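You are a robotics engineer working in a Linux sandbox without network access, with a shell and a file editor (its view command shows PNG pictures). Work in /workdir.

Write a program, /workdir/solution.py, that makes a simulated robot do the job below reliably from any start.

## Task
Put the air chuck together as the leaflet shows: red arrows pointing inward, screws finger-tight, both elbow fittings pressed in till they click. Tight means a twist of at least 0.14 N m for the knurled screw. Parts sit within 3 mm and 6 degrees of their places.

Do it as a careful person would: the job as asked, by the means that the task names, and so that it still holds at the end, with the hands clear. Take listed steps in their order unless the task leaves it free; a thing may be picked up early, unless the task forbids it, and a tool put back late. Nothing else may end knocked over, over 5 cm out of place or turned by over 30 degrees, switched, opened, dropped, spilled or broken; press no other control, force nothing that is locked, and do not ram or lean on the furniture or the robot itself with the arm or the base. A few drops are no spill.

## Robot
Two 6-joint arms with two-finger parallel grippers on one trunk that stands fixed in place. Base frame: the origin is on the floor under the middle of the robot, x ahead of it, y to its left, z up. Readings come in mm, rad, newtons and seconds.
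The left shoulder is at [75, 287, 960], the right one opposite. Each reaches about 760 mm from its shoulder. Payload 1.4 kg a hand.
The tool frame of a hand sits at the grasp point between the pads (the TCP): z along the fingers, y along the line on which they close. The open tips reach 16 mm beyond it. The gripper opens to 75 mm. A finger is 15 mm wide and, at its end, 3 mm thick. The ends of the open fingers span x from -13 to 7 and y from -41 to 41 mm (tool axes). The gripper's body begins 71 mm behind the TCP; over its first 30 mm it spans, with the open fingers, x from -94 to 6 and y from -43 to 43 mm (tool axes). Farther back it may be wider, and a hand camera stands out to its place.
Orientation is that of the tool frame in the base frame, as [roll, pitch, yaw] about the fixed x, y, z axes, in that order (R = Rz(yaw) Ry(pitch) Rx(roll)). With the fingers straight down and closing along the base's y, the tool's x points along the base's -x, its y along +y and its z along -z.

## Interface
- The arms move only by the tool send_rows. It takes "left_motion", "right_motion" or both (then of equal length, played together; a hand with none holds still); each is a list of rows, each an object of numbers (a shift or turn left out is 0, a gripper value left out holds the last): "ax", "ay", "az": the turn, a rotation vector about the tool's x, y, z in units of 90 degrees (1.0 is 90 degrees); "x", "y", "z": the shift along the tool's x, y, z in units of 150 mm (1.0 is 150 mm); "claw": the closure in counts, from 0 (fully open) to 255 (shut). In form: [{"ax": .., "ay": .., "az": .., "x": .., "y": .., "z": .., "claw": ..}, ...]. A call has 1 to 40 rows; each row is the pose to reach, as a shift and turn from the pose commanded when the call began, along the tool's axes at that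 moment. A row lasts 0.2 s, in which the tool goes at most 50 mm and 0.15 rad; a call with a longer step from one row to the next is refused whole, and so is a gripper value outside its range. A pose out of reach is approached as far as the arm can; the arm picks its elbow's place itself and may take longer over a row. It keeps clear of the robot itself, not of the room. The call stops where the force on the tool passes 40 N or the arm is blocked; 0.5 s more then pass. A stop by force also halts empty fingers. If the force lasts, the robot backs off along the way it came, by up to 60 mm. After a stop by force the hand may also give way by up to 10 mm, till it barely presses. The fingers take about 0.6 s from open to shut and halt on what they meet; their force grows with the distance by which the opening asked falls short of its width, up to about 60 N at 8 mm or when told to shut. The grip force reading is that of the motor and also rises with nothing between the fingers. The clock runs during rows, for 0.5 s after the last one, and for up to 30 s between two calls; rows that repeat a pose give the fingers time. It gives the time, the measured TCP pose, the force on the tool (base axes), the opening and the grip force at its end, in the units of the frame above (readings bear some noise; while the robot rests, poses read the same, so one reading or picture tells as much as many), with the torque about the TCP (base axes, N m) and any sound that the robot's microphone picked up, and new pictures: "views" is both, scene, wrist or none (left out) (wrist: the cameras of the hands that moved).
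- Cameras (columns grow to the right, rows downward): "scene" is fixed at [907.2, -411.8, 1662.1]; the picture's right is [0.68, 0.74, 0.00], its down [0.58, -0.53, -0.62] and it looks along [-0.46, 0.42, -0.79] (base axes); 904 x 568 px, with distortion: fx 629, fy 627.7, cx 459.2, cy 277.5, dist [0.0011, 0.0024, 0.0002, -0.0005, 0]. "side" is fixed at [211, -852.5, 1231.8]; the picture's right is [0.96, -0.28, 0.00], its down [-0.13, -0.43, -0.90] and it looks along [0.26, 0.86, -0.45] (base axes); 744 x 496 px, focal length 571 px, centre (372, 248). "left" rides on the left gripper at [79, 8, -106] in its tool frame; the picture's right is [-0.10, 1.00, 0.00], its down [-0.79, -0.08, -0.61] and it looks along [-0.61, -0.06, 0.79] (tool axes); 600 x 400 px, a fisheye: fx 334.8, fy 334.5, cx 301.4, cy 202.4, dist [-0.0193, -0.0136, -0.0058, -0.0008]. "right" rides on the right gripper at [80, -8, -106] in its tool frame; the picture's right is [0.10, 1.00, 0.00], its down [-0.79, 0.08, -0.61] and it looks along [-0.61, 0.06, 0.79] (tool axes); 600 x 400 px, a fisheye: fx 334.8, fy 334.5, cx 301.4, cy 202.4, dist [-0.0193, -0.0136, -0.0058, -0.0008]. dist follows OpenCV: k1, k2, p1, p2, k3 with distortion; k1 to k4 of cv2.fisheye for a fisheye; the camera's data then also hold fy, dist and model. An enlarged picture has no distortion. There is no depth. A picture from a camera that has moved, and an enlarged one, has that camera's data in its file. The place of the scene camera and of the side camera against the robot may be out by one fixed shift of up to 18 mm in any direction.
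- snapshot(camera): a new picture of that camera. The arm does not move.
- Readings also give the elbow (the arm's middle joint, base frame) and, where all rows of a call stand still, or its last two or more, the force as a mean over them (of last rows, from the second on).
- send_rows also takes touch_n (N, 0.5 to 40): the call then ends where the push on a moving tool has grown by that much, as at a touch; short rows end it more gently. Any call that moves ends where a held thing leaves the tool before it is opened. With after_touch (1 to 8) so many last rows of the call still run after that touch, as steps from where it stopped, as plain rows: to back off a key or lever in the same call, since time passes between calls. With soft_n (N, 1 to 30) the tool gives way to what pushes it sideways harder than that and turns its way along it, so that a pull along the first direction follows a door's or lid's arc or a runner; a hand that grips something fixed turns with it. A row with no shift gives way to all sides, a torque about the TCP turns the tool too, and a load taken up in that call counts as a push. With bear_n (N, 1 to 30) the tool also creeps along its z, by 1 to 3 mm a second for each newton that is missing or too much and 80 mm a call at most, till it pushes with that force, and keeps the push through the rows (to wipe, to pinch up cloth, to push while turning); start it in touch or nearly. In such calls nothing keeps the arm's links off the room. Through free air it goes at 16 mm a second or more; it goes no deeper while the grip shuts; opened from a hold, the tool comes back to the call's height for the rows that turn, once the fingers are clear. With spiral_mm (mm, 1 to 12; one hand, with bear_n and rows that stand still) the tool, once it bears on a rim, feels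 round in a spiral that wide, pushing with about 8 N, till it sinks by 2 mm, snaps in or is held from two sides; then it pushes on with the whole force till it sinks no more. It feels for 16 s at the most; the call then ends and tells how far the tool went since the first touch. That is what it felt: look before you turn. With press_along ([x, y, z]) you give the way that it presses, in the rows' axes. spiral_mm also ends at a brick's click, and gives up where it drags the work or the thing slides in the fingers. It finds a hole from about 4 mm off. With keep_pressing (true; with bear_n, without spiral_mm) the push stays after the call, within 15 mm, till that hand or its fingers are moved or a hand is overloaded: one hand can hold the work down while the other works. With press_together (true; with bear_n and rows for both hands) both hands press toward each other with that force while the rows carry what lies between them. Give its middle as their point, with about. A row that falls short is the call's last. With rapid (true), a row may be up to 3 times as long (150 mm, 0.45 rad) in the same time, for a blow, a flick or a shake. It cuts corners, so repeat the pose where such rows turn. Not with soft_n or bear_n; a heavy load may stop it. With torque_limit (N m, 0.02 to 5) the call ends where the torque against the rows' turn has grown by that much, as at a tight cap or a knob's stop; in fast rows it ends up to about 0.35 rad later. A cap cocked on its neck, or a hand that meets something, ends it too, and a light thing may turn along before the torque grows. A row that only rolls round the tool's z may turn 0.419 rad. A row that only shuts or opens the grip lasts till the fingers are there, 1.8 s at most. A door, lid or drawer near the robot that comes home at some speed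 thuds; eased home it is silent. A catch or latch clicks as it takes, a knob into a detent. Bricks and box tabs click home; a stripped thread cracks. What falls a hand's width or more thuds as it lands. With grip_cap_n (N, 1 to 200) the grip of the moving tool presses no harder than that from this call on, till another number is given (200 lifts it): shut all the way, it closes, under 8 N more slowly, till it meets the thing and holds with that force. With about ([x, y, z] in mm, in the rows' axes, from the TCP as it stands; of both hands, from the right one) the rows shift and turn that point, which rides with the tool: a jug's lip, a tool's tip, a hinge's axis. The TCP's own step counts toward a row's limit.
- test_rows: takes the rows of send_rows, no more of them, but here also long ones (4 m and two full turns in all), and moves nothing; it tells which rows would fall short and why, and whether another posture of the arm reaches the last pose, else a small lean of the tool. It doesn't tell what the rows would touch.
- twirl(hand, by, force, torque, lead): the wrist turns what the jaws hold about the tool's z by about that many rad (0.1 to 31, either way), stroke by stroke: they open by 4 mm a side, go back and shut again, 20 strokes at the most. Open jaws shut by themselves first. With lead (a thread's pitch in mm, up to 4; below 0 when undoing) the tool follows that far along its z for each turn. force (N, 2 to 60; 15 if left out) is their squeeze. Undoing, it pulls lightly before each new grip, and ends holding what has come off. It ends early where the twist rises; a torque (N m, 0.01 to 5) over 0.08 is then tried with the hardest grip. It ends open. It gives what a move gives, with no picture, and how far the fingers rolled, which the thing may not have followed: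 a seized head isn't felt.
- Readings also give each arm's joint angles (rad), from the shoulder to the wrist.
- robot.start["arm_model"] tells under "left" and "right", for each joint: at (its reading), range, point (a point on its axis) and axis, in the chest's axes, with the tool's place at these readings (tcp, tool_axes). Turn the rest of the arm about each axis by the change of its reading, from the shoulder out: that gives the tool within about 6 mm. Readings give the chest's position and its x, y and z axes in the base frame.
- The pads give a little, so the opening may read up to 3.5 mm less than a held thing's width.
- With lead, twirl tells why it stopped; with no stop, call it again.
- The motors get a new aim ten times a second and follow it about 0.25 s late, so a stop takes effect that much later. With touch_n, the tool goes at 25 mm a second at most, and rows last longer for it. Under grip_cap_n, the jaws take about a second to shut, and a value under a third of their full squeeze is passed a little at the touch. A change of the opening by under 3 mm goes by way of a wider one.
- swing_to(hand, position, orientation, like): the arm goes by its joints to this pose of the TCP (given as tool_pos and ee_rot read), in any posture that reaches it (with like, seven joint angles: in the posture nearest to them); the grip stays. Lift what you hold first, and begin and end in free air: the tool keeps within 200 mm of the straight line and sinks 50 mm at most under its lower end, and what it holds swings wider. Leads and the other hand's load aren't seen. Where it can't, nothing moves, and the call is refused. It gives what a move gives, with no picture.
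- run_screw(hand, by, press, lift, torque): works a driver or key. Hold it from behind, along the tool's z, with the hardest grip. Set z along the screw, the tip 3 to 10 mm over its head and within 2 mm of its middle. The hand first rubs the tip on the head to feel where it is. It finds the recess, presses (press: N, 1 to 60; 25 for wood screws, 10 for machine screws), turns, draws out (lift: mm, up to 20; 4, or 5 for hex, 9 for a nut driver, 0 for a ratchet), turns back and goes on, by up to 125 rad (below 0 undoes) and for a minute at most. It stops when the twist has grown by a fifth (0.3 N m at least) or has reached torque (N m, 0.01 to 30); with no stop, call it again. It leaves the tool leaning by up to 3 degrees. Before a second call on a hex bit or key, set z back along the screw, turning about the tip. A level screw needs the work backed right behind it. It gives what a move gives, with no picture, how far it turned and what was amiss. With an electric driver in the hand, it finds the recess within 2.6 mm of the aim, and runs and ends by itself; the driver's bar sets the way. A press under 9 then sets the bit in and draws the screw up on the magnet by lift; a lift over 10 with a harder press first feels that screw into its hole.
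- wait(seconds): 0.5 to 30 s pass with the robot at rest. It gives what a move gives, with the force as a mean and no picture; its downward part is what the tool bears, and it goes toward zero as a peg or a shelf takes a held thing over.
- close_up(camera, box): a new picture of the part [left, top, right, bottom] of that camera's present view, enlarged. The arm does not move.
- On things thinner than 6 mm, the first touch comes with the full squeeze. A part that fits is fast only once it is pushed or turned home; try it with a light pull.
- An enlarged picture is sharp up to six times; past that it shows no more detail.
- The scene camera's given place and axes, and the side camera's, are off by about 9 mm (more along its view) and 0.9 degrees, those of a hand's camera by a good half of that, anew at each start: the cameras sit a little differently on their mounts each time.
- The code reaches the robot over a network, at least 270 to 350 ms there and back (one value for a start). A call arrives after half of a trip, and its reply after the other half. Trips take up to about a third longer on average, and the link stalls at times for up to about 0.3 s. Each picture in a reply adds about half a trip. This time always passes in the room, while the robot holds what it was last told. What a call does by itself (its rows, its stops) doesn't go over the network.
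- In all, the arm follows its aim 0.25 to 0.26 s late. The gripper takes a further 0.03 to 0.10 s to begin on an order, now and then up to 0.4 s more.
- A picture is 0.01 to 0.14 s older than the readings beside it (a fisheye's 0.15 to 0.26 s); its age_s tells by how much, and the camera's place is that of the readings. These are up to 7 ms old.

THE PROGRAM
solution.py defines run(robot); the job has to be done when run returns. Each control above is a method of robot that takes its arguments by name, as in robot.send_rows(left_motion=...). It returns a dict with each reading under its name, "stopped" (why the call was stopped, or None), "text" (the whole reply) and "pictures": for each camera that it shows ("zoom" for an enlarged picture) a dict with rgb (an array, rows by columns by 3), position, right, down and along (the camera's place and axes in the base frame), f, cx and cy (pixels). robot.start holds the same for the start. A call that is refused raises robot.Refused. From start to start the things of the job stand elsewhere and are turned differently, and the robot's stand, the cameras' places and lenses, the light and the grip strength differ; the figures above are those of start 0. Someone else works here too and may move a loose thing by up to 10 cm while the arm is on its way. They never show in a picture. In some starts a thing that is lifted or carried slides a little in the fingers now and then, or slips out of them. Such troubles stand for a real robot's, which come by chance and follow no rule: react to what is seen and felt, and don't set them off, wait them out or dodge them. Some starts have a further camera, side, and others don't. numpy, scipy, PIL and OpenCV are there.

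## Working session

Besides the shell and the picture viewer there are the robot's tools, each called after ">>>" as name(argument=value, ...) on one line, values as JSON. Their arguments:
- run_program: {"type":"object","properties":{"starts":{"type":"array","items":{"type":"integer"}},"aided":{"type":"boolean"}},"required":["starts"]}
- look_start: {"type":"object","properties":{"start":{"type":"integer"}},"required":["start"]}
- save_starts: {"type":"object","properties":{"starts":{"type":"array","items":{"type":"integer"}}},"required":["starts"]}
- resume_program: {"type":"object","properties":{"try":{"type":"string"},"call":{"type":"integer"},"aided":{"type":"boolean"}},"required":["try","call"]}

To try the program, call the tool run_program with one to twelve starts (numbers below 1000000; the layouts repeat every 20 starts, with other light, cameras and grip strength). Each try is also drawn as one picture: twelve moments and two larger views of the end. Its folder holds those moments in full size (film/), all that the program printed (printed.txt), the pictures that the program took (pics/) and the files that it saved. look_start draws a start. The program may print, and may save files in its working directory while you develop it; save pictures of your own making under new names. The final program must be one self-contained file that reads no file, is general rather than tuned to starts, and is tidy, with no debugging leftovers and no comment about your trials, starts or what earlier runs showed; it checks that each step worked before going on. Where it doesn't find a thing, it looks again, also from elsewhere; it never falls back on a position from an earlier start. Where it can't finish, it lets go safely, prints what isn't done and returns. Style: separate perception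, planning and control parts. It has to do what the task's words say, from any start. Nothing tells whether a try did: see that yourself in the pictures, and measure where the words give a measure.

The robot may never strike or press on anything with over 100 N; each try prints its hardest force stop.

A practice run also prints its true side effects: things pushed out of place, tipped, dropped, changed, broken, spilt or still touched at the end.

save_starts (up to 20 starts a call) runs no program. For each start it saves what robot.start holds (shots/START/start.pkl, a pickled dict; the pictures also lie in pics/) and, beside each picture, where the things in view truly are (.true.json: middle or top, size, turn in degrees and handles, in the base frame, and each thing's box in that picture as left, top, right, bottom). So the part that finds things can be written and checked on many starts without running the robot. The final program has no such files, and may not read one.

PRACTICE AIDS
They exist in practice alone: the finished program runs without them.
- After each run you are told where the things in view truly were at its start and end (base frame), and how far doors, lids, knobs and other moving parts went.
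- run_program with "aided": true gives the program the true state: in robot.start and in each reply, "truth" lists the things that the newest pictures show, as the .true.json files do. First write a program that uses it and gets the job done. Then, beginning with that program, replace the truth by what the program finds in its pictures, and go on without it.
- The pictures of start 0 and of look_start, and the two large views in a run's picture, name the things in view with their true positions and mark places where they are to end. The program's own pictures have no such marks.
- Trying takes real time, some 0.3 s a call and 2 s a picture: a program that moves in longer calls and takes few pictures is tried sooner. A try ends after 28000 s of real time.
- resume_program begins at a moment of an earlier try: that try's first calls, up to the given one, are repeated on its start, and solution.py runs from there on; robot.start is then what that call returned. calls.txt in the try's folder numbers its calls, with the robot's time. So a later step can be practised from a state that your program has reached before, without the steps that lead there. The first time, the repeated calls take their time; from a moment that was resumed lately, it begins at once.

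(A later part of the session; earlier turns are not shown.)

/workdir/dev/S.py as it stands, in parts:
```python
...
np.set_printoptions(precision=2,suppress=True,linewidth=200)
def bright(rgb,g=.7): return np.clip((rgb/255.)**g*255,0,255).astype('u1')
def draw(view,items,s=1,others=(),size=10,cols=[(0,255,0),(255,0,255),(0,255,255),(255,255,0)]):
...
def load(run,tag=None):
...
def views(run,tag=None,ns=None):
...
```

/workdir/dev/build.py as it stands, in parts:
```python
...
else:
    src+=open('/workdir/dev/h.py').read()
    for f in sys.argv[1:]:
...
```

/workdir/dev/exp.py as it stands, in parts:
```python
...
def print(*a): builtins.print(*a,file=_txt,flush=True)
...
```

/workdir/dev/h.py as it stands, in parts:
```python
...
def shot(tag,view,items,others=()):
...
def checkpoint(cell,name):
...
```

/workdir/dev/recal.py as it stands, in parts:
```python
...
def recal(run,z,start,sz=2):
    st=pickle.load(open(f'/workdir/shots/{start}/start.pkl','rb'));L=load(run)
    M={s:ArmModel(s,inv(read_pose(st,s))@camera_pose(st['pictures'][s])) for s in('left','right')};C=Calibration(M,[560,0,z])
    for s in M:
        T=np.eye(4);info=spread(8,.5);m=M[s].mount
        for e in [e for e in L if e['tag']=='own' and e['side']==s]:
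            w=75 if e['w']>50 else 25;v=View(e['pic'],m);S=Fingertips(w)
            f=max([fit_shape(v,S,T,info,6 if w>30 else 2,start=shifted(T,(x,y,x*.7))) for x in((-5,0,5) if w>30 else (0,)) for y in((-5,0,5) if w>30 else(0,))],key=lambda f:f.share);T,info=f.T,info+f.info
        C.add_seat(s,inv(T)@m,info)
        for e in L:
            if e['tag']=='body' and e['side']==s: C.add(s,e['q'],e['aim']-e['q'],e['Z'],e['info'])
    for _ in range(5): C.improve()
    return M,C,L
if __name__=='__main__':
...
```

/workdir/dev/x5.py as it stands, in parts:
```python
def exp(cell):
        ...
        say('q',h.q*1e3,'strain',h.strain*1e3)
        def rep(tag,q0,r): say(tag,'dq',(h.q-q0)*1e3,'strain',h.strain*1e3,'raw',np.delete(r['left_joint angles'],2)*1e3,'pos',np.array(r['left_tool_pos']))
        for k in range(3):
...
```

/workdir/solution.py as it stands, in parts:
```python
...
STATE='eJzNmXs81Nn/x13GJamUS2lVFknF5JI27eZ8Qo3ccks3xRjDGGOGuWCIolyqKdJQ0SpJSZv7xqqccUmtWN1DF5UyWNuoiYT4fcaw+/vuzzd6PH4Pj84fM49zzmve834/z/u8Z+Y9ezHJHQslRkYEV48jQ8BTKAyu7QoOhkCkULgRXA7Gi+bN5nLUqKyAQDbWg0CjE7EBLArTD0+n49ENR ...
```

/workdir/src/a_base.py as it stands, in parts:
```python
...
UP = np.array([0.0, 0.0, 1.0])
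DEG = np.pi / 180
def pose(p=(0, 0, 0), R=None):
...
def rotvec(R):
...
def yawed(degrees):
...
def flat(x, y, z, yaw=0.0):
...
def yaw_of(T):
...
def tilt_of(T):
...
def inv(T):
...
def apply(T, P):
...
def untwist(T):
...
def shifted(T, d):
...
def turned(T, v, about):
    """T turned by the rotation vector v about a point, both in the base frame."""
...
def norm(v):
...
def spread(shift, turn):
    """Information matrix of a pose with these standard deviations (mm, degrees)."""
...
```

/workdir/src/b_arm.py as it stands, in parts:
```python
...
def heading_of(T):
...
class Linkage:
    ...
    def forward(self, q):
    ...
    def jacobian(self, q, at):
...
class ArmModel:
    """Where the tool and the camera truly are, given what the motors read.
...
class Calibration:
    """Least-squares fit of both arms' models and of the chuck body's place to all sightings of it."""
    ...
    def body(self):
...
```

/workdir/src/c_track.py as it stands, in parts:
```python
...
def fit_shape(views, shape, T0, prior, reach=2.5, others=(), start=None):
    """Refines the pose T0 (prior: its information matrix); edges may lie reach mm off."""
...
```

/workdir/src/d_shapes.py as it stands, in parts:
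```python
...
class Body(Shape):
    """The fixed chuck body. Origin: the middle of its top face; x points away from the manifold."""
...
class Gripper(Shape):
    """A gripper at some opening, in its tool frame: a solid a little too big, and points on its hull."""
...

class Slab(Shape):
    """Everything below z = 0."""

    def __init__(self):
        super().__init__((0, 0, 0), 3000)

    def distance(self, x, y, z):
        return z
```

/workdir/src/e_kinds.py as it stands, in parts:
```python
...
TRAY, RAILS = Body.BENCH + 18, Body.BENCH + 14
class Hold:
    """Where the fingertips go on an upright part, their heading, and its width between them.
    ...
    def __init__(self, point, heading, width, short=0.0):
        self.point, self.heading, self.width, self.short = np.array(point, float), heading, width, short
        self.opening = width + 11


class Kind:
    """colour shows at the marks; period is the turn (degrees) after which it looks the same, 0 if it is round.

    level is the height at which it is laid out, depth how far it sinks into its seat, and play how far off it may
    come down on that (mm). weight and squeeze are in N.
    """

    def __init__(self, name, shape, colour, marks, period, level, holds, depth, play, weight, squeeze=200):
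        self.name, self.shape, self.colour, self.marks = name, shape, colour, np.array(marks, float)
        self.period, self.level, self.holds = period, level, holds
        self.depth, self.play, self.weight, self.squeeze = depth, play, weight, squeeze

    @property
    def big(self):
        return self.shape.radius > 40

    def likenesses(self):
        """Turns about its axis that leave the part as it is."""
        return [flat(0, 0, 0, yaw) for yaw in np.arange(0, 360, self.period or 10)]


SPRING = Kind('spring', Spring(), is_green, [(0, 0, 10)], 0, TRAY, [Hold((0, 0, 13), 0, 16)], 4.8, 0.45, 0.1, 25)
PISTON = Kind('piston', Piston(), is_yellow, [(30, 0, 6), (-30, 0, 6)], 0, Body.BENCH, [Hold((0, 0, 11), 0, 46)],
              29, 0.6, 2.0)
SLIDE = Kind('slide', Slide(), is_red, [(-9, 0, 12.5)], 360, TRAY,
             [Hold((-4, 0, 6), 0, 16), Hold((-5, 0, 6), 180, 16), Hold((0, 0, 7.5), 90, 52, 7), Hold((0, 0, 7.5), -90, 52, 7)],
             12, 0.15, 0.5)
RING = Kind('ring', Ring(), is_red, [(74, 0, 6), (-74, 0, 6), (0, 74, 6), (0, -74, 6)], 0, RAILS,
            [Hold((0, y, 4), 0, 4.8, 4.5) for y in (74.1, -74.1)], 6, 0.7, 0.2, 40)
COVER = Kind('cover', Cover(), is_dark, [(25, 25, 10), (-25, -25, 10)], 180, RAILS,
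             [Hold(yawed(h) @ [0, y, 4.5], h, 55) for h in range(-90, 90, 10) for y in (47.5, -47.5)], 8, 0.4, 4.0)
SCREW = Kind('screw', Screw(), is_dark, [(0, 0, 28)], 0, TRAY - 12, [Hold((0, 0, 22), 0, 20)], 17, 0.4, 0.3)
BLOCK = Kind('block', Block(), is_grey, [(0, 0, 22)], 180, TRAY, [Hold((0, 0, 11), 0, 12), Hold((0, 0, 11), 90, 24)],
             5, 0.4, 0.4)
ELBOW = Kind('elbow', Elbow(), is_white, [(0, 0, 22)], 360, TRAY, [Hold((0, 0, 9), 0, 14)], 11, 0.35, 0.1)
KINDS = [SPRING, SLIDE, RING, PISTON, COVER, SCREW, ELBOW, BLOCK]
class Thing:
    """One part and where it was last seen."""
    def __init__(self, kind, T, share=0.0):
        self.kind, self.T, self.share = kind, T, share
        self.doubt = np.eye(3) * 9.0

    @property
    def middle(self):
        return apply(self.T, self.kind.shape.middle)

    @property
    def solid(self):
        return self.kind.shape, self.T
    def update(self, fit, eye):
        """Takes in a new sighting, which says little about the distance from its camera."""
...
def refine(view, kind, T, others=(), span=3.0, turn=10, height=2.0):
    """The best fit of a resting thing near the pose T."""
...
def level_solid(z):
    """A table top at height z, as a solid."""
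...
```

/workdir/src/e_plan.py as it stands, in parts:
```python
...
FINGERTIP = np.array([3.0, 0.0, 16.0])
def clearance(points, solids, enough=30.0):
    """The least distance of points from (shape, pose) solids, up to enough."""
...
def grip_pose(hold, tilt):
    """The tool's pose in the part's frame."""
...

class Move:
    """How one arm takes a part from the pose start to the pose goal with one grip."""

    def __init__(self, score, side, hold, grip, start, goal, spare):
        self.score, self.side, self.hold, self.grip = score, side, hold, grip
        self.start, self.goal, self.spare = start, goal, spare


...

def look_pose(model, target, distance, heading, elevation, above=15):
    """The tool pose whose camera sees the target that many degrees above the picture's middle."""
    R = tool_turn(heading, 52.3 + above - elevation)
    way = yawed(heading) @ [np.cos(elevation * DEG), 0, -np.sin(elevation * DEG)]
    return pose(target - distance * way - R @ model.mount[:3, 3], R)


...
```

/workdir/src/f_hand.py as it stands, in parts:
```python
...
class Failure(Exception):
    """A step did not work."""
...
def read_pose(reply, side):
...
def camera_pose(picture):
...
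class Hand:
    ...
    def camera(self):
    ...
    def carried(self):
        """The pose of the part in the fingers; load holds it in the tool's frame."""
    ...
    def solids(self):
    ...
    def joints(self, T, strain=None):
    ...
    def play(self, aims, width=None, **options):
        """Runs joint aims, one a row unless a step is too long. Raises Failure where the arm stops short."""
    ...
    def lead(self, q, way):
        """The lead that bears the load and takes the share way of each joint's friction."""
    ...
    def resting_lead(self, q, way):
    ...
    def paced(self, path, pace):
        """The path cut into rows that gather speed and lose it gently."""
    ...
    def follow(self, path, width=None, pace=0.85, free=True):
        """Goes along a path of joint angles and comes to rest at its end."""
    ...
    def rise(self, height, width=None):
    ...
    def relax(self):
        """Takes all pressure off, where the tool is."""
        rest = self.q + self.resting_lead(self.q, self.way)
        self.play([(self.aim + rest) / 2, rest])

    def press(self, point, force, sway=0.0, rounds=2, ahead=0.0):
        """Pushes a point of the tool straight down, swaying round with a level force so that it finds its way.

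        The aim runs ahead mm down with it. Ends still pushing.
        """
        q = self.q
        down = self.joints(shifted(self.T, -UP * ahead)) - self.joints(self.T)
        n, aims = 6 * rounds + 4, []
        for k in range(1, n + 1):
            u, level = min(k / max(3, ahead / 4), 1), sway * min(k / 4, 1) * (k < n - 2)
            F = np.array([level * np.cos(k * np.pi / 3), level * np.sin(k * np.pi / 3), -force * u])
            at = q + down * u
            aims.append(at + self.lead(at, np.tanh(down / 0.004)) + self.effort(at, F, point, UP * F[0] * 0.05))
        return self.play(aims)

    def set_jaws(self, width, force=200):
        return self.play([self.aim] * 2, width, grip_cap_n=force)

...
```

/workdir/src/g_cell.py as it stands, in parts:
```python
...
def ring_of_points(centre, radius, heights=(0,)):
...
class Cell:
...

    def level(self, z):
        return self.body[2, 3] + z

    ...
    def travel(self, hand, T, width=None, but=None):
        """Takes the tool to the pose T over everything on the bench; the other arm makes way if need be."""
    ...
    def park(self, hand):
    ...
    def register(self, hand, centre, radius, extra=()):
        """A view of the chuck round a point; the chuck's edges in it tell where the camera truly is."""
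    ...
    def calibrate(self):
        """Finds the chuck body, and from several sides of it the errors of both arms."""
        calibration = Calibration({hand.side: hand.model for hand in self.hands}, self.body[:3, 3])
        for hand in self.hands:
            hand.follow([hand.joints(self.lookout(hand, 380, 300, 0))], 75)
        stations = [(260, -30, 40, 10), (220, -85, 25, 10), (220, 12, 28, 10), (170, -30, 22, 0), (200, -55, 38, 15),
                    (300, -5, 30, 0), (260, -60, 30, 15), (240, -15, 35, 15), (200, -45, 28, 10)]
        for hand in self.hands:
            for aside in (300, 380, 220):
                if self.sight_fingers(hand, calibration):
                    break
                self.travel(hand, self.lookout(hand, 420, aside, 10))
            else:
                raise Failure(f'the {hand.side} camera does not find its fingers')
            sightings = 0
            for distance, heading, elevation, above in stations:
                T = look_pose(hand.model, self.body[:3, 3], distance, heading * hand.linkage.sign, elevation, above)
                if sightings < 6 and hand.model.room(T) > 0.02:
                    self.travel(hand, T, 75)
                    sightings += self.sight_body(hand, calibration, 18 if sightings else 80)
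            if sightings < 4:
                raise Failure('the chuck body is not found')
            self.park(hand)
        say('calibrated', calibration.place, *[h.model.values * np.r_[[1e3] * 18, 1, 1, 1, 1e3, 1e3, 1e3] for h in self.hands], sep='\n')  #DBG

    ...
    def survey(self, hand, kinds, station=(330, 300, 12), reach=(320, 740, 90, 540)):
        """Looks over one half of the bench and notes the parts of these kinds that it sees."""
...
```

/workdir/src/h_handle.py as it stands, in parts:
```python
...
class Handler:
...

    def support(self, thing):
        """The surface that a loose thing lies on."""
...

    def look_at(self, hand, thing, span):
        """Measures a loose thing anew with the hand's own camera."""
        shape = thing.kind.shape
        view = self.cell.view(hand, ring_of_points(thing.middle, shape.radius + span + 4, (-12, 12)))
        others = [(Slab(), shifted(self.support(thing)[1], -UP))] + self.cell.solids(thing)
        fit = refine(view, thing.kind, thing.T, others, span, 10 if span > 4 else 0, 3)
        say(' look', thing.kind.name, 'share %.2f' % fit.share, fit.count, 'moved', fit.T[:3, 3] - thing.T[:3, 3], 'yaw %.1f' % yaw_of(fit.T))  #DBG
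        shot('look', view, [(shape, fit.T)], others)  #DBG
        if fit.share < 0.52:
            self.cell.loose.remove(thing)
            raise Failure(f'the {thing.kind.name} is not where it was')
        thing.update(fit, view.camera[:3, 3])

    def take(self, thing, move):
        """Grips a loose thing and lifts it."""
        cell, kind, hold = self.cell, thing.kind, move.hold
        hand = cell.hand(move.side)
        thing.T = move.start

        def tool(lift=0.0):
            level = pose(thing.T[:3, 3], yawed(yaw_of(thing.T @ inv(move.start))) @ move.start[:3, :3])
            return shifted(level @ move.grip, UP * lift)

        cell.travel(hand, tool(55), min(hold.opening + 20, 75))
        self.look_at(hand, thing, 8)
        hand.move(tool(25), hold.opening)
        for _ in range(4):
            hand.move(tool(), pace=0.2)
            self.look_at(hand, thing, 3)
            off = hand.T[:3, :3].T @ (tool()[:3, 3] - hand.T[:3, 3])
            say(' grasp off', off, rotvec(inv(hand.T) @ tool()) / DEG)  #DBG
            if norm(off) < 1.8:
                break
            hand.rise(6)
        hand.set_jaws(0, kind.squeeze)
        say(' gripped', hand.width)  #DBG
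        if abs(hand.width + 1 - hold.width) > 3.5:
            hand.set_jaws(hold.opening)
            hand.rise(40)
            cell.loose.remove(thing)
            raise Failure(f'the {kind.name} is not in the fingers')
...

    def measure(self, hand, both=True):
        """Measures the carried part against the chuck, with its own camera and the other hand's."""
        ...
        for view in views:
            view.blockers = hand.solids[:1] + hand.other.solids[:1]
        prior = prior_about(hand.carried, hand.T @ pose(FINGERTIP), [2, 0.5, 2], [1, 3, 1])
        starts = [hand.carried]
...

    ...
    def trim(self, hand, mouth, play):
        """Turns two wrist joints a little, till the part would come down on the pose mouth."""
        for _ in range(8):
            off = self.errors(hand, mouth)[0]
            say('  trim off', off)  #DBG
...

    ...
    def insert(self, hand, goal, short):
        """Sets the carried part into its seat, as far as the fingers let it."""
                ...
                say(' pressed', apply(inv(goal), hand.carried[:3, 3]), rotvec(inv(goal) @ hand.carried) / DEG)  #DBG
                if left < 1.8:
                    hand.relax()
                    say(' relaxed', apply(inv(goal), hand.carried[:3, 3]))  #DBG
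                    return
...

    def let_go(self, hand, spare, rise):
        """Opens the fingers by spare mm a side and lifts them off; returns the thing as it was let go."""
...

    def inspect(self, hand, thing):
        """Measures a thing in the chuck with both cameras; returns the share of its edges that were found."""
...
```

```bash
cd /workdir
python - <<'E'
s=open('src/e_plan.py').read()
a=s.index('class Move:');b=s.index('def look_pose')
s=s[:a]+'''class Grip:
    """One arm's way to hold a kind of part; T is the tool's pose in the part's frame."""

    def __init__(self, side, model, hold, tilt, hull):
        self.side, self.model, self.hold, self.hull = side, model, hold, hull
        self.T = grip_pose(hold, tilt)
        self.cost = 0.7 + 0.4 * np.sin(tilt * DEG) ** 2


def all_grips(models, kind, tilts):
    hulls = {(side, hold.width): Gripper(hold.width + 3.2).hull(model.mount)
             for side, model in models.items() for hold in kind.holds}
    return [Grip(side, model, hold, tilt, hulls[side, hold.width])
            for side, model in models.items() for hold in kind.holds for tilt in tilts]


class Stance:
    """A grip at a pose of its part: how awkward it is, and how far each finger may open there."""

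    def __init__(self, cost=np.inf, T=None, gap=0.0):
        self.cost, self.T, self.spare = cost, T, np.clip(0.6 + gap, 1.6, 5.5)


class Place:
    """Where a part lies or is to go, what stands round it, and how high the hand has to rise from there."""

    def __init__(self, kind, T, solids, rise, seat=False):
        self.poses = [T @ turn for turn in kind.likenesses()]
        self.solids, self.rise, self.seat = solids, rise, seat

    def stance(self, grip):
        """The best of the part's like poses for a grip."""
        short = grip.hold.short if self.seat else 0
        reachable = []
        for T in self.poses:
            tool = shifted(T @ grip.T, UP * short)
            if abs(tool[2, 1]) < 0.2 and tool[2, 2] < -0.15:
                room = grip.model.room(tool)
                room = min(room, grip.model.room(shifted(tool, UP * self.rise))) if room > 0.03 else room
                if room > 0.03:
                    reachable.append((0.7 - 0.7 * np.tanh(room / 0.3), T, tool))
        best = Stance()
        for strain, T, tool in sorted(reachable, key=lambda r: r[0]):
            if strain < best.cost - 0.02:
                gap = min(clearance(apply(shifted(tool, UP * z), grip.hull), self.solids, 7) for z in (0, 10, 22))
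                cost = strain + 1.2 - 1.2 * np.tanh(gap / 3)
                if gap > 0.3 and cost < best.cost:
                    best = Stance(cost, T, gap)
        return best


class Move:
    """A grip with its stances at both ends; last tells whether it ends in the seat."""

    def __init__(self, grip, start, end, last):
        self.grip, self.start, self.end, self.last = grip, start, end, last


def plan_route(grips, start, goal, spots, most):
    """The first Move of the easiest way from the place start to goal, with up to most stops at spots; or None."""
    stances = [[place.stance(grip) for grip in grips] for place in (start, goal)]
    own = np.array([grip.cost for grip in grips])

    def costs(row):
        return np.array([stance.cost for stance in row])

    first, last = costs(stances[0]) + own, costs(stances[1])
    k = np.argmin(first + last)
    best, least = Move(grips[k], stances[0][k], stances[1][k], True), first[k] + last[k]
    if least > 2.0 and spots:
        between = [[spot.stance(grip) for grip in grips] for spot in spots]
        table, onward = np.array([costs(row) for row in between]), last
        for _ in range(most):
            via = table + np.min(table + own + onward, axis=1, keepdims=True)
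            spot, k = np.unravel_index(np.argmin(via + first), via.shape)
            if via[spot, k] + first[k] < least:
                best, least = Move(grips[k], stances[0][k], between[spot][k], False), via[spot, k] + first[k]
            onward = via.min(0)
    say('route cost %.2f' % least)  #DBG
    return best if np.isfinite(least) else None


def plan_strokes(models, hold, T, solids):
    """The arm, tilt and the two headings between which a held screw at the pose T is turned farthest."""
    best = (0, None)
    for side, model in models.items():
        hull = Gripper(hold.width + 9).hull(model.mount)
        for tilt in range(16, 53, 4):
            run = []
            for heading in range(130, -131, -5):
                tool = pose(T[:3, 3], yawed(heading)) @ grip_pose(hold, tilt)
                easy = min(model.room(tool), model.room(shifted(tool, UP * 20))) > 0.1
                run = run + [heading] if easy and clearance(apply(tool, hull), solids, 3) > 1.5 else []
                if len(run) - tilt / 20 > best[0]:
                    best = (len(run) - tilt / 20, (side, tilt, run[0], run[-1]))
    return best[1]


'''+s[b:]
open('src/e_plan.py','w').write(s)

s=open('src/e_kinds.py').read()
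s=s.replace("        self.opening = width + 11\n","")
s=s.replace("""[Hold((-4, 0, 6), 0, 16), Hold((-5, 0, 6), 180, 16), Hold((0, 0, 7.5), 90, 52, 7), Hold((0, 0, 7.5), -90, 52, 7)],""",
"""[Hold((x, 0, 6), h, 16) for x in (-4, -12) for h in (0, 180)] + [Hold((0, 0, 6), h, 52) for h in (90, -90)],""")
open('src/e_kinds.py','w').write(s)
s=open('src/d_shapes.py').read()
s=s.replace('''class Slab(Shape):
    """Everything below z = 0."""

    def __init__(self):
        super().__init__((0, 0, 0), 3000)

    def distance(self, x, y, z):
        return z
''','''class Slab(Shape):
    """Everything below z = 0, but for a lane of this half width along x."""

    def __init__(self, lane=-999.0):
        super().__init__((0, 0, 0), 3000)
        self.lane = lane

    def distance(self, x, y, z):
        return np.maximum(z, self.lane - np.abs(y))
''')
open('src/d_shapes.py','w').write(s)
E
cat > dev/p1.py <<'E'
from S import *
say=lambda *a,**k:print(*a,end=' ')
st=pickle.load(open('/workdir/shots/0/start.pkl','rb'))
M={s:ArmModel(s,inv(read_pose(st,s))@camera_pose(st['pictures'][s])) for s in('left','right')}
B=flat(564,1,804);body=[(Body(),B)]
G=dict(spring=[flat(*p,-49) for p in Body.POCKETS],piston=[flat(0,0,-29)],slide=[flat(0,41,-12,90),flat(0,-41,-12,-90)],ring=[flat(0,0,-6)],cover=[flat(0,0,0)],
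 screw=[flat(*p,-7) for p in Body.SCREW_HOLES],block=[flat(0,0,0,a)@flat(42,0,5) for a in(0,90,180,270)],elbow=[flat(*p,-30) for p in Body.PORTS])
for start in map(int,sys.argv[1:]):
    tr=json.load(open(f'/workdir/shots/{start}/pics/000_scene.true.json'))['things'];loose=[]
    for t in tr:
        k=[k for k in KINDS if k.name==t['name'].split()[-1]]
        if k: loose.append(Thing(k[0],flat(*t['centre'][:2],t['foot_top_z'][0],t['yaw']+(90 if k[0] is COVER else 0))))
    bl=[t for t in loose if t.kind is BLOCK]
    for i in(1.1,2.2): loose.append(Thing(ELBOW,shifted(bl[-1].T,(bl[-1].T-bl[-2].T)[:3,3]*i)))
    fitted=[]
    for k in(SPRING,PISTON,SLIDE,RING,COVER,SCREW,BLOCK,ELBOW):
        grips=all_grips(M,k,range(0,57,4))
        for g in G[k.name]:
            th=[t for t in loose if t.kind is k][0];loose.remove(th);T=th.T
            for leg in range(3):
                t0=time.time();near=[t.solid for t in loose]+body+fitted
                spots=[] if k in(SCREW,ELBOW) or k.big else [Place(k,flat(385,0,740,a),near+[level_solid(740),(Slab(110),flat(0,0,758))],30) for a in range(0,k.period or 1,15)]
                m=plan_route(grips,Place(k,T,near+[level_solid(max(T[2,3],758 if k is SCREW else 0))],30),Place(k,B@g,near,k.depth+(55 if k is SPRING else 14),True),spots,2)
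                if not m: print(k.name,g[:2,3],'NONE');break
                gr=m.grip;print(k.name,g[:2,3].round(),gr.side,m.last,'tilt %.0f hd %.0f %.0f'%(180-tilt_of(gr.T),heading_of(m.start.T@gr.T),heading_of(m.end.T@gr.T)),gr.hold.point.round(),gr.hold.width,'spare %.1f %.1f'%(m.start.spare,m.end.spare),'room %.2f %.2f'%(gr.model.room(m.start.T@gr.T),gr.model.room(m.end.T@gr.T)),'%.1fs'%(time.time()-t0))
                T=m.end.T
                if m.last: break
            if k is SCREW: t0=time.time();print('  strokes',plan_strokes(M,Hold((0,0,24),0,20),B@g,near),'%.1f'%(time.time()-t0))
            fitted.append((k.shape,B@g))
E
python dev/p1.py 3
```

```text
Traceback (most recent call last):
  File "/workdir/dev/p1.py", line 23, in <module>
    m=plan_route(grips,Place(k,T,near+[level_solid(max(T[2,3],758 if k is SCREW else 0))],30),Place(k,B@g,near,k.depth+(55 if k is SPRING else 14),True),spots,2)
  File "/workdir/src/e_plan.py", line 119, in plan_route
    say('route cost %.2f' % least)  #DBG
    ^^^
NameError: name 'say' is not defined
```

```bash
cd /workdir && sed -i 's/^def bright/def say(*a,**k): print(*a,end=" ")\ndef shot(*a): pass\ndef bright/' dev/S.py && python dev/p1.py 3
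```

```text
route cost 0.98 spring [28.  0.] left True tilt 40 hd 83 -20 [ 0.  0. 13.] 16 spare 5.5 5.5 room 0.68 0.72 2.7s
route cost 2.03 spring [-14.  24.] left False tilt 8 hd 13 -40 [ 0.  0. 13.] 16 spare 5.5 5.5 room 0.91 0.76 6.6s
route cost 1.26 spring [-14.  24.] right True tilt 44 hd -0 90 [ 0.  0. 13.] 16 spare 5.5 5.0 room 0.83 0.39 5.1s
route cost 1.27 spring [-14. -24.] left True tilt 44 hd 63 -90 [ 0.  0. 13.] 16 spare 5.5 5.0 room 0.58 0.40 3.4s
route cost 0.96 piston [0. 0.] left True tilt 44 hd 9 -30 [ 0.  0. 11.] 46 spare 5.5 5.5 room 0.68 1.03 2.1s
route cost 2.22 slide [ 0. 41.] left False tilt 4 hd -83 15 [0. 0. 6.] 52 spare 5.5 5.5 room 0.78 0.67 28.6s
route cost 1.38 slide [ 0. 41.] left True tilt 44 hd -75 -90 [-12.   0.   6.] 16 spare 3.8 5.5 room 0.82 0.37 0.9s
route cost 1.83 slide [  0. -41.] left True tilt 48 hd -1 -90 [-12.   0.   6.] 16 spare 3.6 5.5 room 0.25 0.24 0.6s
route cost 1.68 ring [0. 0.] left True tilt 0 hd 89 70 [ 0. 74.  4.] 4.8 spare 4.6 3.1 room 0.37 0.26 6.4s
route cost 1.61 cover [0. 0.] right True tilt 28 hd 64 50 [-36.  31.   4.] 55 spare 3.2 3.2 room 0.56 0.50 5.2s
route cost 1.33 screw [42. 42.] left True tilt 40 hd -52 -30 [ 0.  0. 22.] 20 spare 5.5 3.0 room 0.62 0.73 1.9s
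  strokes ('left', 48, 30, -80) 1.1
route cost 1.27 screw [ 42. -42.] right True tilt 36 hd -52 30 [ 0.  0. 22.] 20 spare 5.5 3.2 room 0.84 0.56 2.0s
  strokes ('right', 48, 80, -30) 1.5
route cost 1.17 screw [-42.  42.] right True tilt 32 hd 48 40 [ 0.  0. 22.] 20 spare 5.5 3.5 room 0.92 0.67 3.7s
  strokes ('left', 32, 45, -105) 2.4
route cost 1.02 screw [-42. -42.] right True tilt 20 hd -12 30 [ 0.  0. 22.] 20 spare 5.5 4.2 room 1.09 0.58 3.9s
  strokes ('right', 32, 105, -45) 2.2
route cost 1.46 block [42.  0.] right True tilt 44 hd 11 -0 [ 0.  0. 11.] 12 spare 5.5 3.8 room 0.24 0.52 0.5s
route cost 1.20 block [ 0. 42.] left True tilt 44 hd -85 -0 [ 0.  0. 11.] 24 spare 5.5 3.8 room 0.61 1.02 0.6s
route cost 1.04 block [-42.   0.] right True tilt 28 hd 11 -0 [ 0.  0. 11.] 12 spare 5.5 4.7 room 0.51 0.59 0.7s
route cost 1.10 block [ -0. -42.] right True tilt 28 hd -85 -0 [ 0.  0. 11.] 24 spare 5.5 4.7 room 0.46 0.47 0.6s
route cost 0.82 elbow [-106.   25.] right True tilt 20 hd 5 -0 [0. 0. 9.] 14 spare 5.5 5.5 room 0.76 0.69 0.4s
route cost 0.79 elbow [-106.  -25.] right True tilt 16 hd 5 -0 [0. 0. 9.] 14 spare 5.5 5.5 room 0.94 0.74 0.4s
```

```bash
cd /workdir && python - <<'E'
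s=open('src/e_plan.py').read()
s=s.replace("""                if room > 0.03:
                    reachable.append((0.7 - 0.7 * np.tanh(room / 0.3), T, tool))""","""                if room > 0.03:
                    across = T[1, 3] * grip.model.linkage.sign < -110
                    reachable.append((0.7 - 0.7 * np.tanh(room / 0.3) + 0.1 * abs(tool[0, 1]) + across, T, tool))""")
s=s.replace("""    if least > 2.0 and spots:
        between = [[spot.stance(grip) for grip in grips] for spot in spots]
""","""    if least > 2.3 and spots:
        useful = np.isfinite(np.minimum(first, last)) | (most > 1)
        between = [[spot.stance(grip) if use else Stance() for grip, use in zip(grips, useful)] for spot in spots]
""")
open('src/e_plan.py','w').write(s)

s=open('src/h_handle.py').read()
a=s.index('    def support(');b=s.index('    def measure(')
s=s[:a]+'''    def look_at(self, hand, thing, span):
        """Measures a loose thing anew with the hand's own camera."""
        shape = thing.kind.shape
        view = self.cell.view(hand, ring_of_points(thing.middle, shape.radius + span + 4, (-12, 12)))
        others = [level_solid(thing.ground - 1)] + self.cell.solids(thing)
        fit = refine(view, thing.kind, thing.T, others, span, 10 if span > 4 else 0, 3)
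        say(' look', thing.kind.name, 'share %.2f' % fit.share, fit.count, 'moved', fit.T[:3, 3] - thing.T[:3, 3], 'yaw %.1f' % yaw_of(fit.T))  #DBG
        shot('look', view, [(shape, fit.T)], others)  #DBG
        if fit.share < 0.5:
            self.cell.loose.remove(thing)
            raise Failure(f'the {thing.kind.name} is not where it was')
        thing.update(fit, view.camera[:3, 3])

    def take(self, thing, move):
        """Grips a loose thing and lifts it."""
        cell, kind, hold, grip = self.cell, thing.kind, move.grip.hold, move.grip.T
        hand, opening = cell.hand(move.grip.side), hold.width + 2 * move.start.spare
        thing.T = planned = move.start.T

        def tool(lift=0.0):
            level = pose(thing.T[:3, 3], yawed(yaw_of(thing.T @ inv(planned))) @ planned[:3, :3])
            return shifted(level @ grip, UP * lift)

        cell.travel(hand, tool(55), min(opening + 20, 75))
        self.look_at(hand, thing, 8)
        hand.move(tool(25), opening)
        for _ in range(4):
            hand.move(tool(), pace=0.2)
            self.look_at(hand, thing, 3)
            off = hand.T[:3, :3].T @ (tool()[:3, 3] - hand.T[:3, 3])
            say(' grasp off', off, rotvec(inv(hand.T) @ tool()) / DEG)  #DBG
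            if norm(off) < 2.0:
                break
            hand.rise(6)
        hand.set_jaws(0, kind.squeeze)
        say(' gripped', hand.width)  #DBG
        cell.loose.remove(thing)
        if abs(hand.width + 1 - hold.width) > 3.5:
            hand.set_jaws(opening)
            hand.rise(40)
            raise Failure(f'the {kind.name} is not in the fingers')
        seen = inv(hand.T) @ thing.T
        tip = apply(seen, hold.point)
        square = turned(inv(grip), [0, rotvec(seen @ grip)[1], 0], FINGERTIP)
        hand.load = Thing(kind, shifted(square, (tip - FINGERTIP) * [1, 0, 1]))
        hand.rise(32)
        weigh(hand)  #DBG

    def set_down(self, hand, T, spare):
        """Stands the carried part on the bench at the pose T."""
        self.cell.travel(hand, shifted(T, UP * 16) @ inv(hand.load.T))
        hand.move(shifted(T, UP * 3) @ inv(hand.load.T), pace=0.15)
        hand.press(hand.load.middle, 1.5, ahead=5, rounds=1)
        say(' set down', untwist(inv(T) @ hand.carried) * [1, 1, 1, 57, 57, 57])  #DBG
        hand.relax()
        thing = self.let_go(hand, spare, 35)
        thing.T, thing.handed = pose([*thing.T[:2, 3], T[2, 3]], T[:3, :3]), True
        self.cell.loose.append(thing)

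'''+s[b:]
s=s.replace("[2, 0.5, 2], [1, 3, 1])","[2, 0.5, 2], [3, 3, 3] if load.kind.big else [1, 3, 1])")
s=s.replace("        for _ in range(8):\n            off = self.errors","        for _ in range(5):\n            off = self.errors")
s=s.replace("""                if left < 1.8:
                    hand.relax()
""","""                if left < 1.8:
                    hand.relax()
""")
s=s.replace('''    def let_go(''','''    def click_in(self, hand):
        """Pushes a fitting that stands in its port harder and harder, till it clicks."""
        for force in (8, 14, 20, 27):
            reply = hand.press(hand.load.T[:3, 3], force, rounds=1)
            say(' click?', force, apply(inv(self.cell.body), hand.carried[:3, 3]), reply[hand.side + '_force'], reply.get('sound'))  #DBG
            hand.relax()
            if 'click' in reply['text']:
                return
        raise Failure('the fitting does not click')

    def run_down(self, T):
        """Turns the screw at the pose T in, stroke by stroke, till it is tight."""
        cell, hold = self.cell, Hold((0, 0, 24.5), 0, 20)
        side, tilt, first, last = plan_strokes(cell.models, hold, T, cell.solids())
        hand, grip = cell.hand(side), grip_pose(hold, tilt)
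        tools = [pose(T[:3, 3], yawed(heading)) @ grip for heading in np.arange(first, last - 1, -5)]
        say('strokes', side, tilt, first, last)  #DBG
        cell.park(hand.other)
        cell.travel(hand, shifted(tools[0], UP * 22), 29)
        hand.move(tools[0], pace=0.2)
        for stroke in range(30):
            path = [hand.joints(tool) for tool in tools]
            hand.set_jaws(0, 30)
            z0, w0 = hand.T[2, 3], hand.width  #DBG
            torque = hand.wring(path, FINGERTIP, 2.5)
            say(' stroke', stroke, 'width', w0, hand.width, 'torque %.2f' % torque, 'off', untwist(inv(tools[-1]) @ hand.T) * [1, 1, 1, 57, 57, 57], 'dz %.1f' % (hand.T[2, 3] - z0))  #DBG
            hand.relax()
            hand.set_jaws(29)
            if stroke % 3 == 0 or torque > 0.2:  #DBG
                v = cell.register(hand, apply(T, (0, 0, 15)), 50, [(SCREW.shape, T)]); f = max((fit_shape(v, SCREW.shape, shifted(T, UP * z), spread([.3, .3, 3], 1), 2.5, cell.solids()) for z in (0, 3, 6)), key=lambda f: f.share); say('  screw at', f.share, apply(inv(T), f.T[:3, 3])); shot('screw', v, [(SCREW.shape, f.T), v.chuck]); hand.fix = np.eye(4)  #DBG
            if torque > 0.25:
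                hand.rise(25)
                return
            hand.follow(path[::-1], pace=0.85)
        hand.rise(25)
        raise Failure('the screw does not get tight')

    def let_go(''')
open('src/h_handle.py','w').write(s)

s=open('src/f_hand.py').read()
s=s.replace('''    def set_jaws(''','''    def wring(self, path, point, force):
        """Follows a path that turns a fixed thing clockwise, pushing it down; returns the twist left on it (N m)."""
        last, aims = self.q, []
        for q in self.paced([self.q, *path], 0.7):
            self.way = np.clip(self.way + (q - last) / 0.001, -1, 1)
            aims.append(q + self.lead(q, self.way) + self.effort(q, -UP * force, point))
            last = q
        reply = self.play(aims + [aims[-1]])
        say('   wring', reply[self.side + '_torque'], reply[self.side + '_force'], 'err', (self.q - last) * 1e3)  #DBG
        J = self.linkage.jacobian(self.q, apply(self.linkage.forward(self.q), point))
        effort = (self.strain - self.lead(self.q, self.way)) * self.STIFFNESS
        return -np.linalg.solve(J.T, effort)[5]

    def set_jaws(''')
s=s.replace("""        rest = self.q + self.resting_lead(self.q, self.way)
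        self.play([(self.aim + rest) / 2, rest])""","""        rest = self.q + self.resting_lead(self.q, self.way)
        self.play(list(np.linspace(self.aim, rest, 3 + int(np.abs(rest - self.aim).max() / 0.05))[1:]))""")
s=s.replace("u, level = min(k / max(3, ahead / 4), 1)","u, level = min(k / max(3, ahead / 4, force / 3), 1)")
open('src/f_hand.py','w').write(s)

s=open('src/e_kinds.py').read()
s=s.replace("""        self.doubt = np.eye(3) * 9.0
""","""        self.doubt = np.eye(3) * 9.0
        self.handed = False

    @property
    def ground(self):
        \"\"\"The height of the surface that it rests on, or that it sticks in.\"\"\"
        return self.T[2, 3] + (12 if self.kind is SCREW else 0)
""")
open('src/e_kinds.py','w').write(s)

s=open('src/g_cell.py').read()
s=s.replace("""    def level(self, z):""","""    @property
    def models(self):
        return {hand.side: hand.model for hand in self.hands}

    def level(self, z):""")
s=s.replace("Calibration({hand.side: hand.model for hand in self.hands}, ","Calibration(self.models, ")
open('src/g_cell.py','w').write(s)
E
cat > src/i_job.py <<'E'


# ======================================================================================
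# The job
# ======================================================================================

# The leaflet's steps: each part with its seat, in the frame of the chuck body.
SEATS = ([(SPRING, flat(*at, -49)) for at in Body.POCKETS]
         + [(PISTON, flat(0, 0, -29))]
         + [(SLIDE, flat(0, 0, 0, yaw) @ flat(41, 0, Body.NOTCH)) for yaw in (90, -90)]
         + [(RING, flat(0, 0, Body.STEP)), (COVER, flat(0, 0, 0))]
         + [(SCREW, flat(*at, -7)) for at in Body.SCREW_HOLES]
         + [(BLOCK, flat(0, 0, 0, yaw) @ flat(42, 0, 5)) for yaw in (0, 90, -90, 180)]
         + [(ELBOW, flat(*at, Body.MANIFOLD)) for at in Body.PORTS])


class Job:
    def __init__(self, cell):
        self.cell, self.handler = cell, Handler(cell)

    def find(self, kind):
        """The loose part of this kind that lies nearest to the middle."""
        cell = self.cell
        for station in (None, (330, 300, 12), (380, 220, 20), (360, 380, 8)):
            if station:
                for hand in cell.hands:
                    cell.survey(hand, [kind], station)
            things = [thing for thing in cell.loose if thing.kind is kind]
            if things:
                return min(things, key=lambda thing: abs(thing.T[1, 3]))
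        raise Failure(f'no loose {kind.name} is found')

    def plan(self, thing, goal):
        """The next move that takes a thing toward the pose goal."""
        cell, kind = self.cell, thing.kind
        near = cell.solids(thing)
        start = Place(kind, thing.T, near + [level_solid(thing.ground)], 30)
        seat = Place(kind, goal, near, kind.depth + (55 if kind is SPRING else 14), seat=True)
        bench = near + [level_solid(cell.level(Body.BENCH)), (Slab(110), pose((0, 0, cell.level(TRAY))))]
        spots = [Place(kind, flat(cell.body[0, 3] - 185, 0, cell.level(Body.BENCH), yaw), bench, 30)
                 for yaw in range(0, kind.period or 1, 15)] if kind in (SPRING, SLIDE, BLOCK) else []
        grips = all_grips(cell.models, kind, range(0, 57, 4))
        for most in (0, 1, 2) if thing.handed else (1, 2):
            move = plan_route(grips, start, seat, spots if most else [], most)
            if move:
                g = move.grip; say('PLAN', kind.name, g.side, move.last, 'tilt %.0f hd %.0f %.0f' % (180 - tilt_of(g.T), heading_of(move.start.T @ g.T), heading_of(move.end.T @ g.T)), g.hold.point, g.hold.width, 'spare %.1f %.1f' % (move.start.spare, move.end.spare))  #DBG
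                return move
        raise Failure(f'no grip takes the {kind.name} to its seat')

    def advance(self, kind, goal):
        """Makes one move; returns whether the part is then in its seat."""
        cell, handler = self.cell, self.handler
        thing = self.find(kind)
        move = self.plan(thing, goal)
        hand = cell.hand(move.grip.side)
        handler.take(thing, move)
        if not move.last:
            handler.set_down(hand, move.end.T, move.end.spare)
            return False
        handler.insert(hand, move.end.T, move.grip.hold.short)
        if kind is ELBOW:
            handler.click_in(hand)
        thing = handler.let_go(hand, move.end.spare, kind.depth + (50 if kind is SPRING else 25))
        thing.T = move.end.T
        if kind is SCREW:
            handler.run_down(thing.T)
        fit = handler.inspect(hand, thing)
        cell.fitted.append(thing)
        return True

    def recover(self):
        for hand in self.cell.hands:
            if hand.load:
                raise Failure('still holding')
            hand.rise(30)

    def fit(self, kind, seat):
        for _ in range(6):
            try:
                if self.advance(kind, self.cell.body @ seat):
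                    return
            except Failure as failure:
                say('FAILURE', failure)  #DBG
                self.recover()
        raise Failure(f'the {kind.name} could not be fitted')
E
cat >> dev/h.py <<'E'
def weigh(hand):
    if not(hand.load.kind.big or WEIGH): return
    F=[]
    for d in(14,-14):
        T=shifted(hand.T,UP*d);hand.move(T,free=False,pace=.15);r=hand.play([hand.aim]*3);F.append((r[hand.side+'_force'][2],hand.T[2,3]-T[2,3]))
    say(' WEIGH',hand.load.kind.name,np.array(F).T)
WEIGH=False
STARTS=%r
def which(robot): return min(STARTS,key=lambda k:norm(np.array(STARTS[k])-robot.start['left_tool_pos']))
E
python - <<'E'
import pickle
S={k:[float(v) for v in pickle.load(open(f'/workdir/shots/{k}/start.pkl','rb'))['left_tool_pos']] for k in range(20)}
s=open('/workdir/dev/h.py').read().replace('STARTS=%r','STARTS=%r'%S);open('/workdir/dev/h.py','w').write(s)
E
cat > dev/x6.py <<'E'
def exp(cell):
    k=which(cell.left.robot)
    if not STATE:
        cell.calibrate();cell.survey(cell.left,KINDS[:4]);cell.survey(cell.right,KINDS[4:]);checkpoint(cell,'survey')
    J=Job(cell)
    for i in [[0,1,2,3,4,5],[6,7,8,11],[16,17,7,12,13,14,15]][k%3]:
        say('=== SEAT',i);J.fit(*SEATS[i]);checkpoint(cell,'done%d'%i)
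E
python dev/build.py dev/x6.py
```

```text
2021 lines
```

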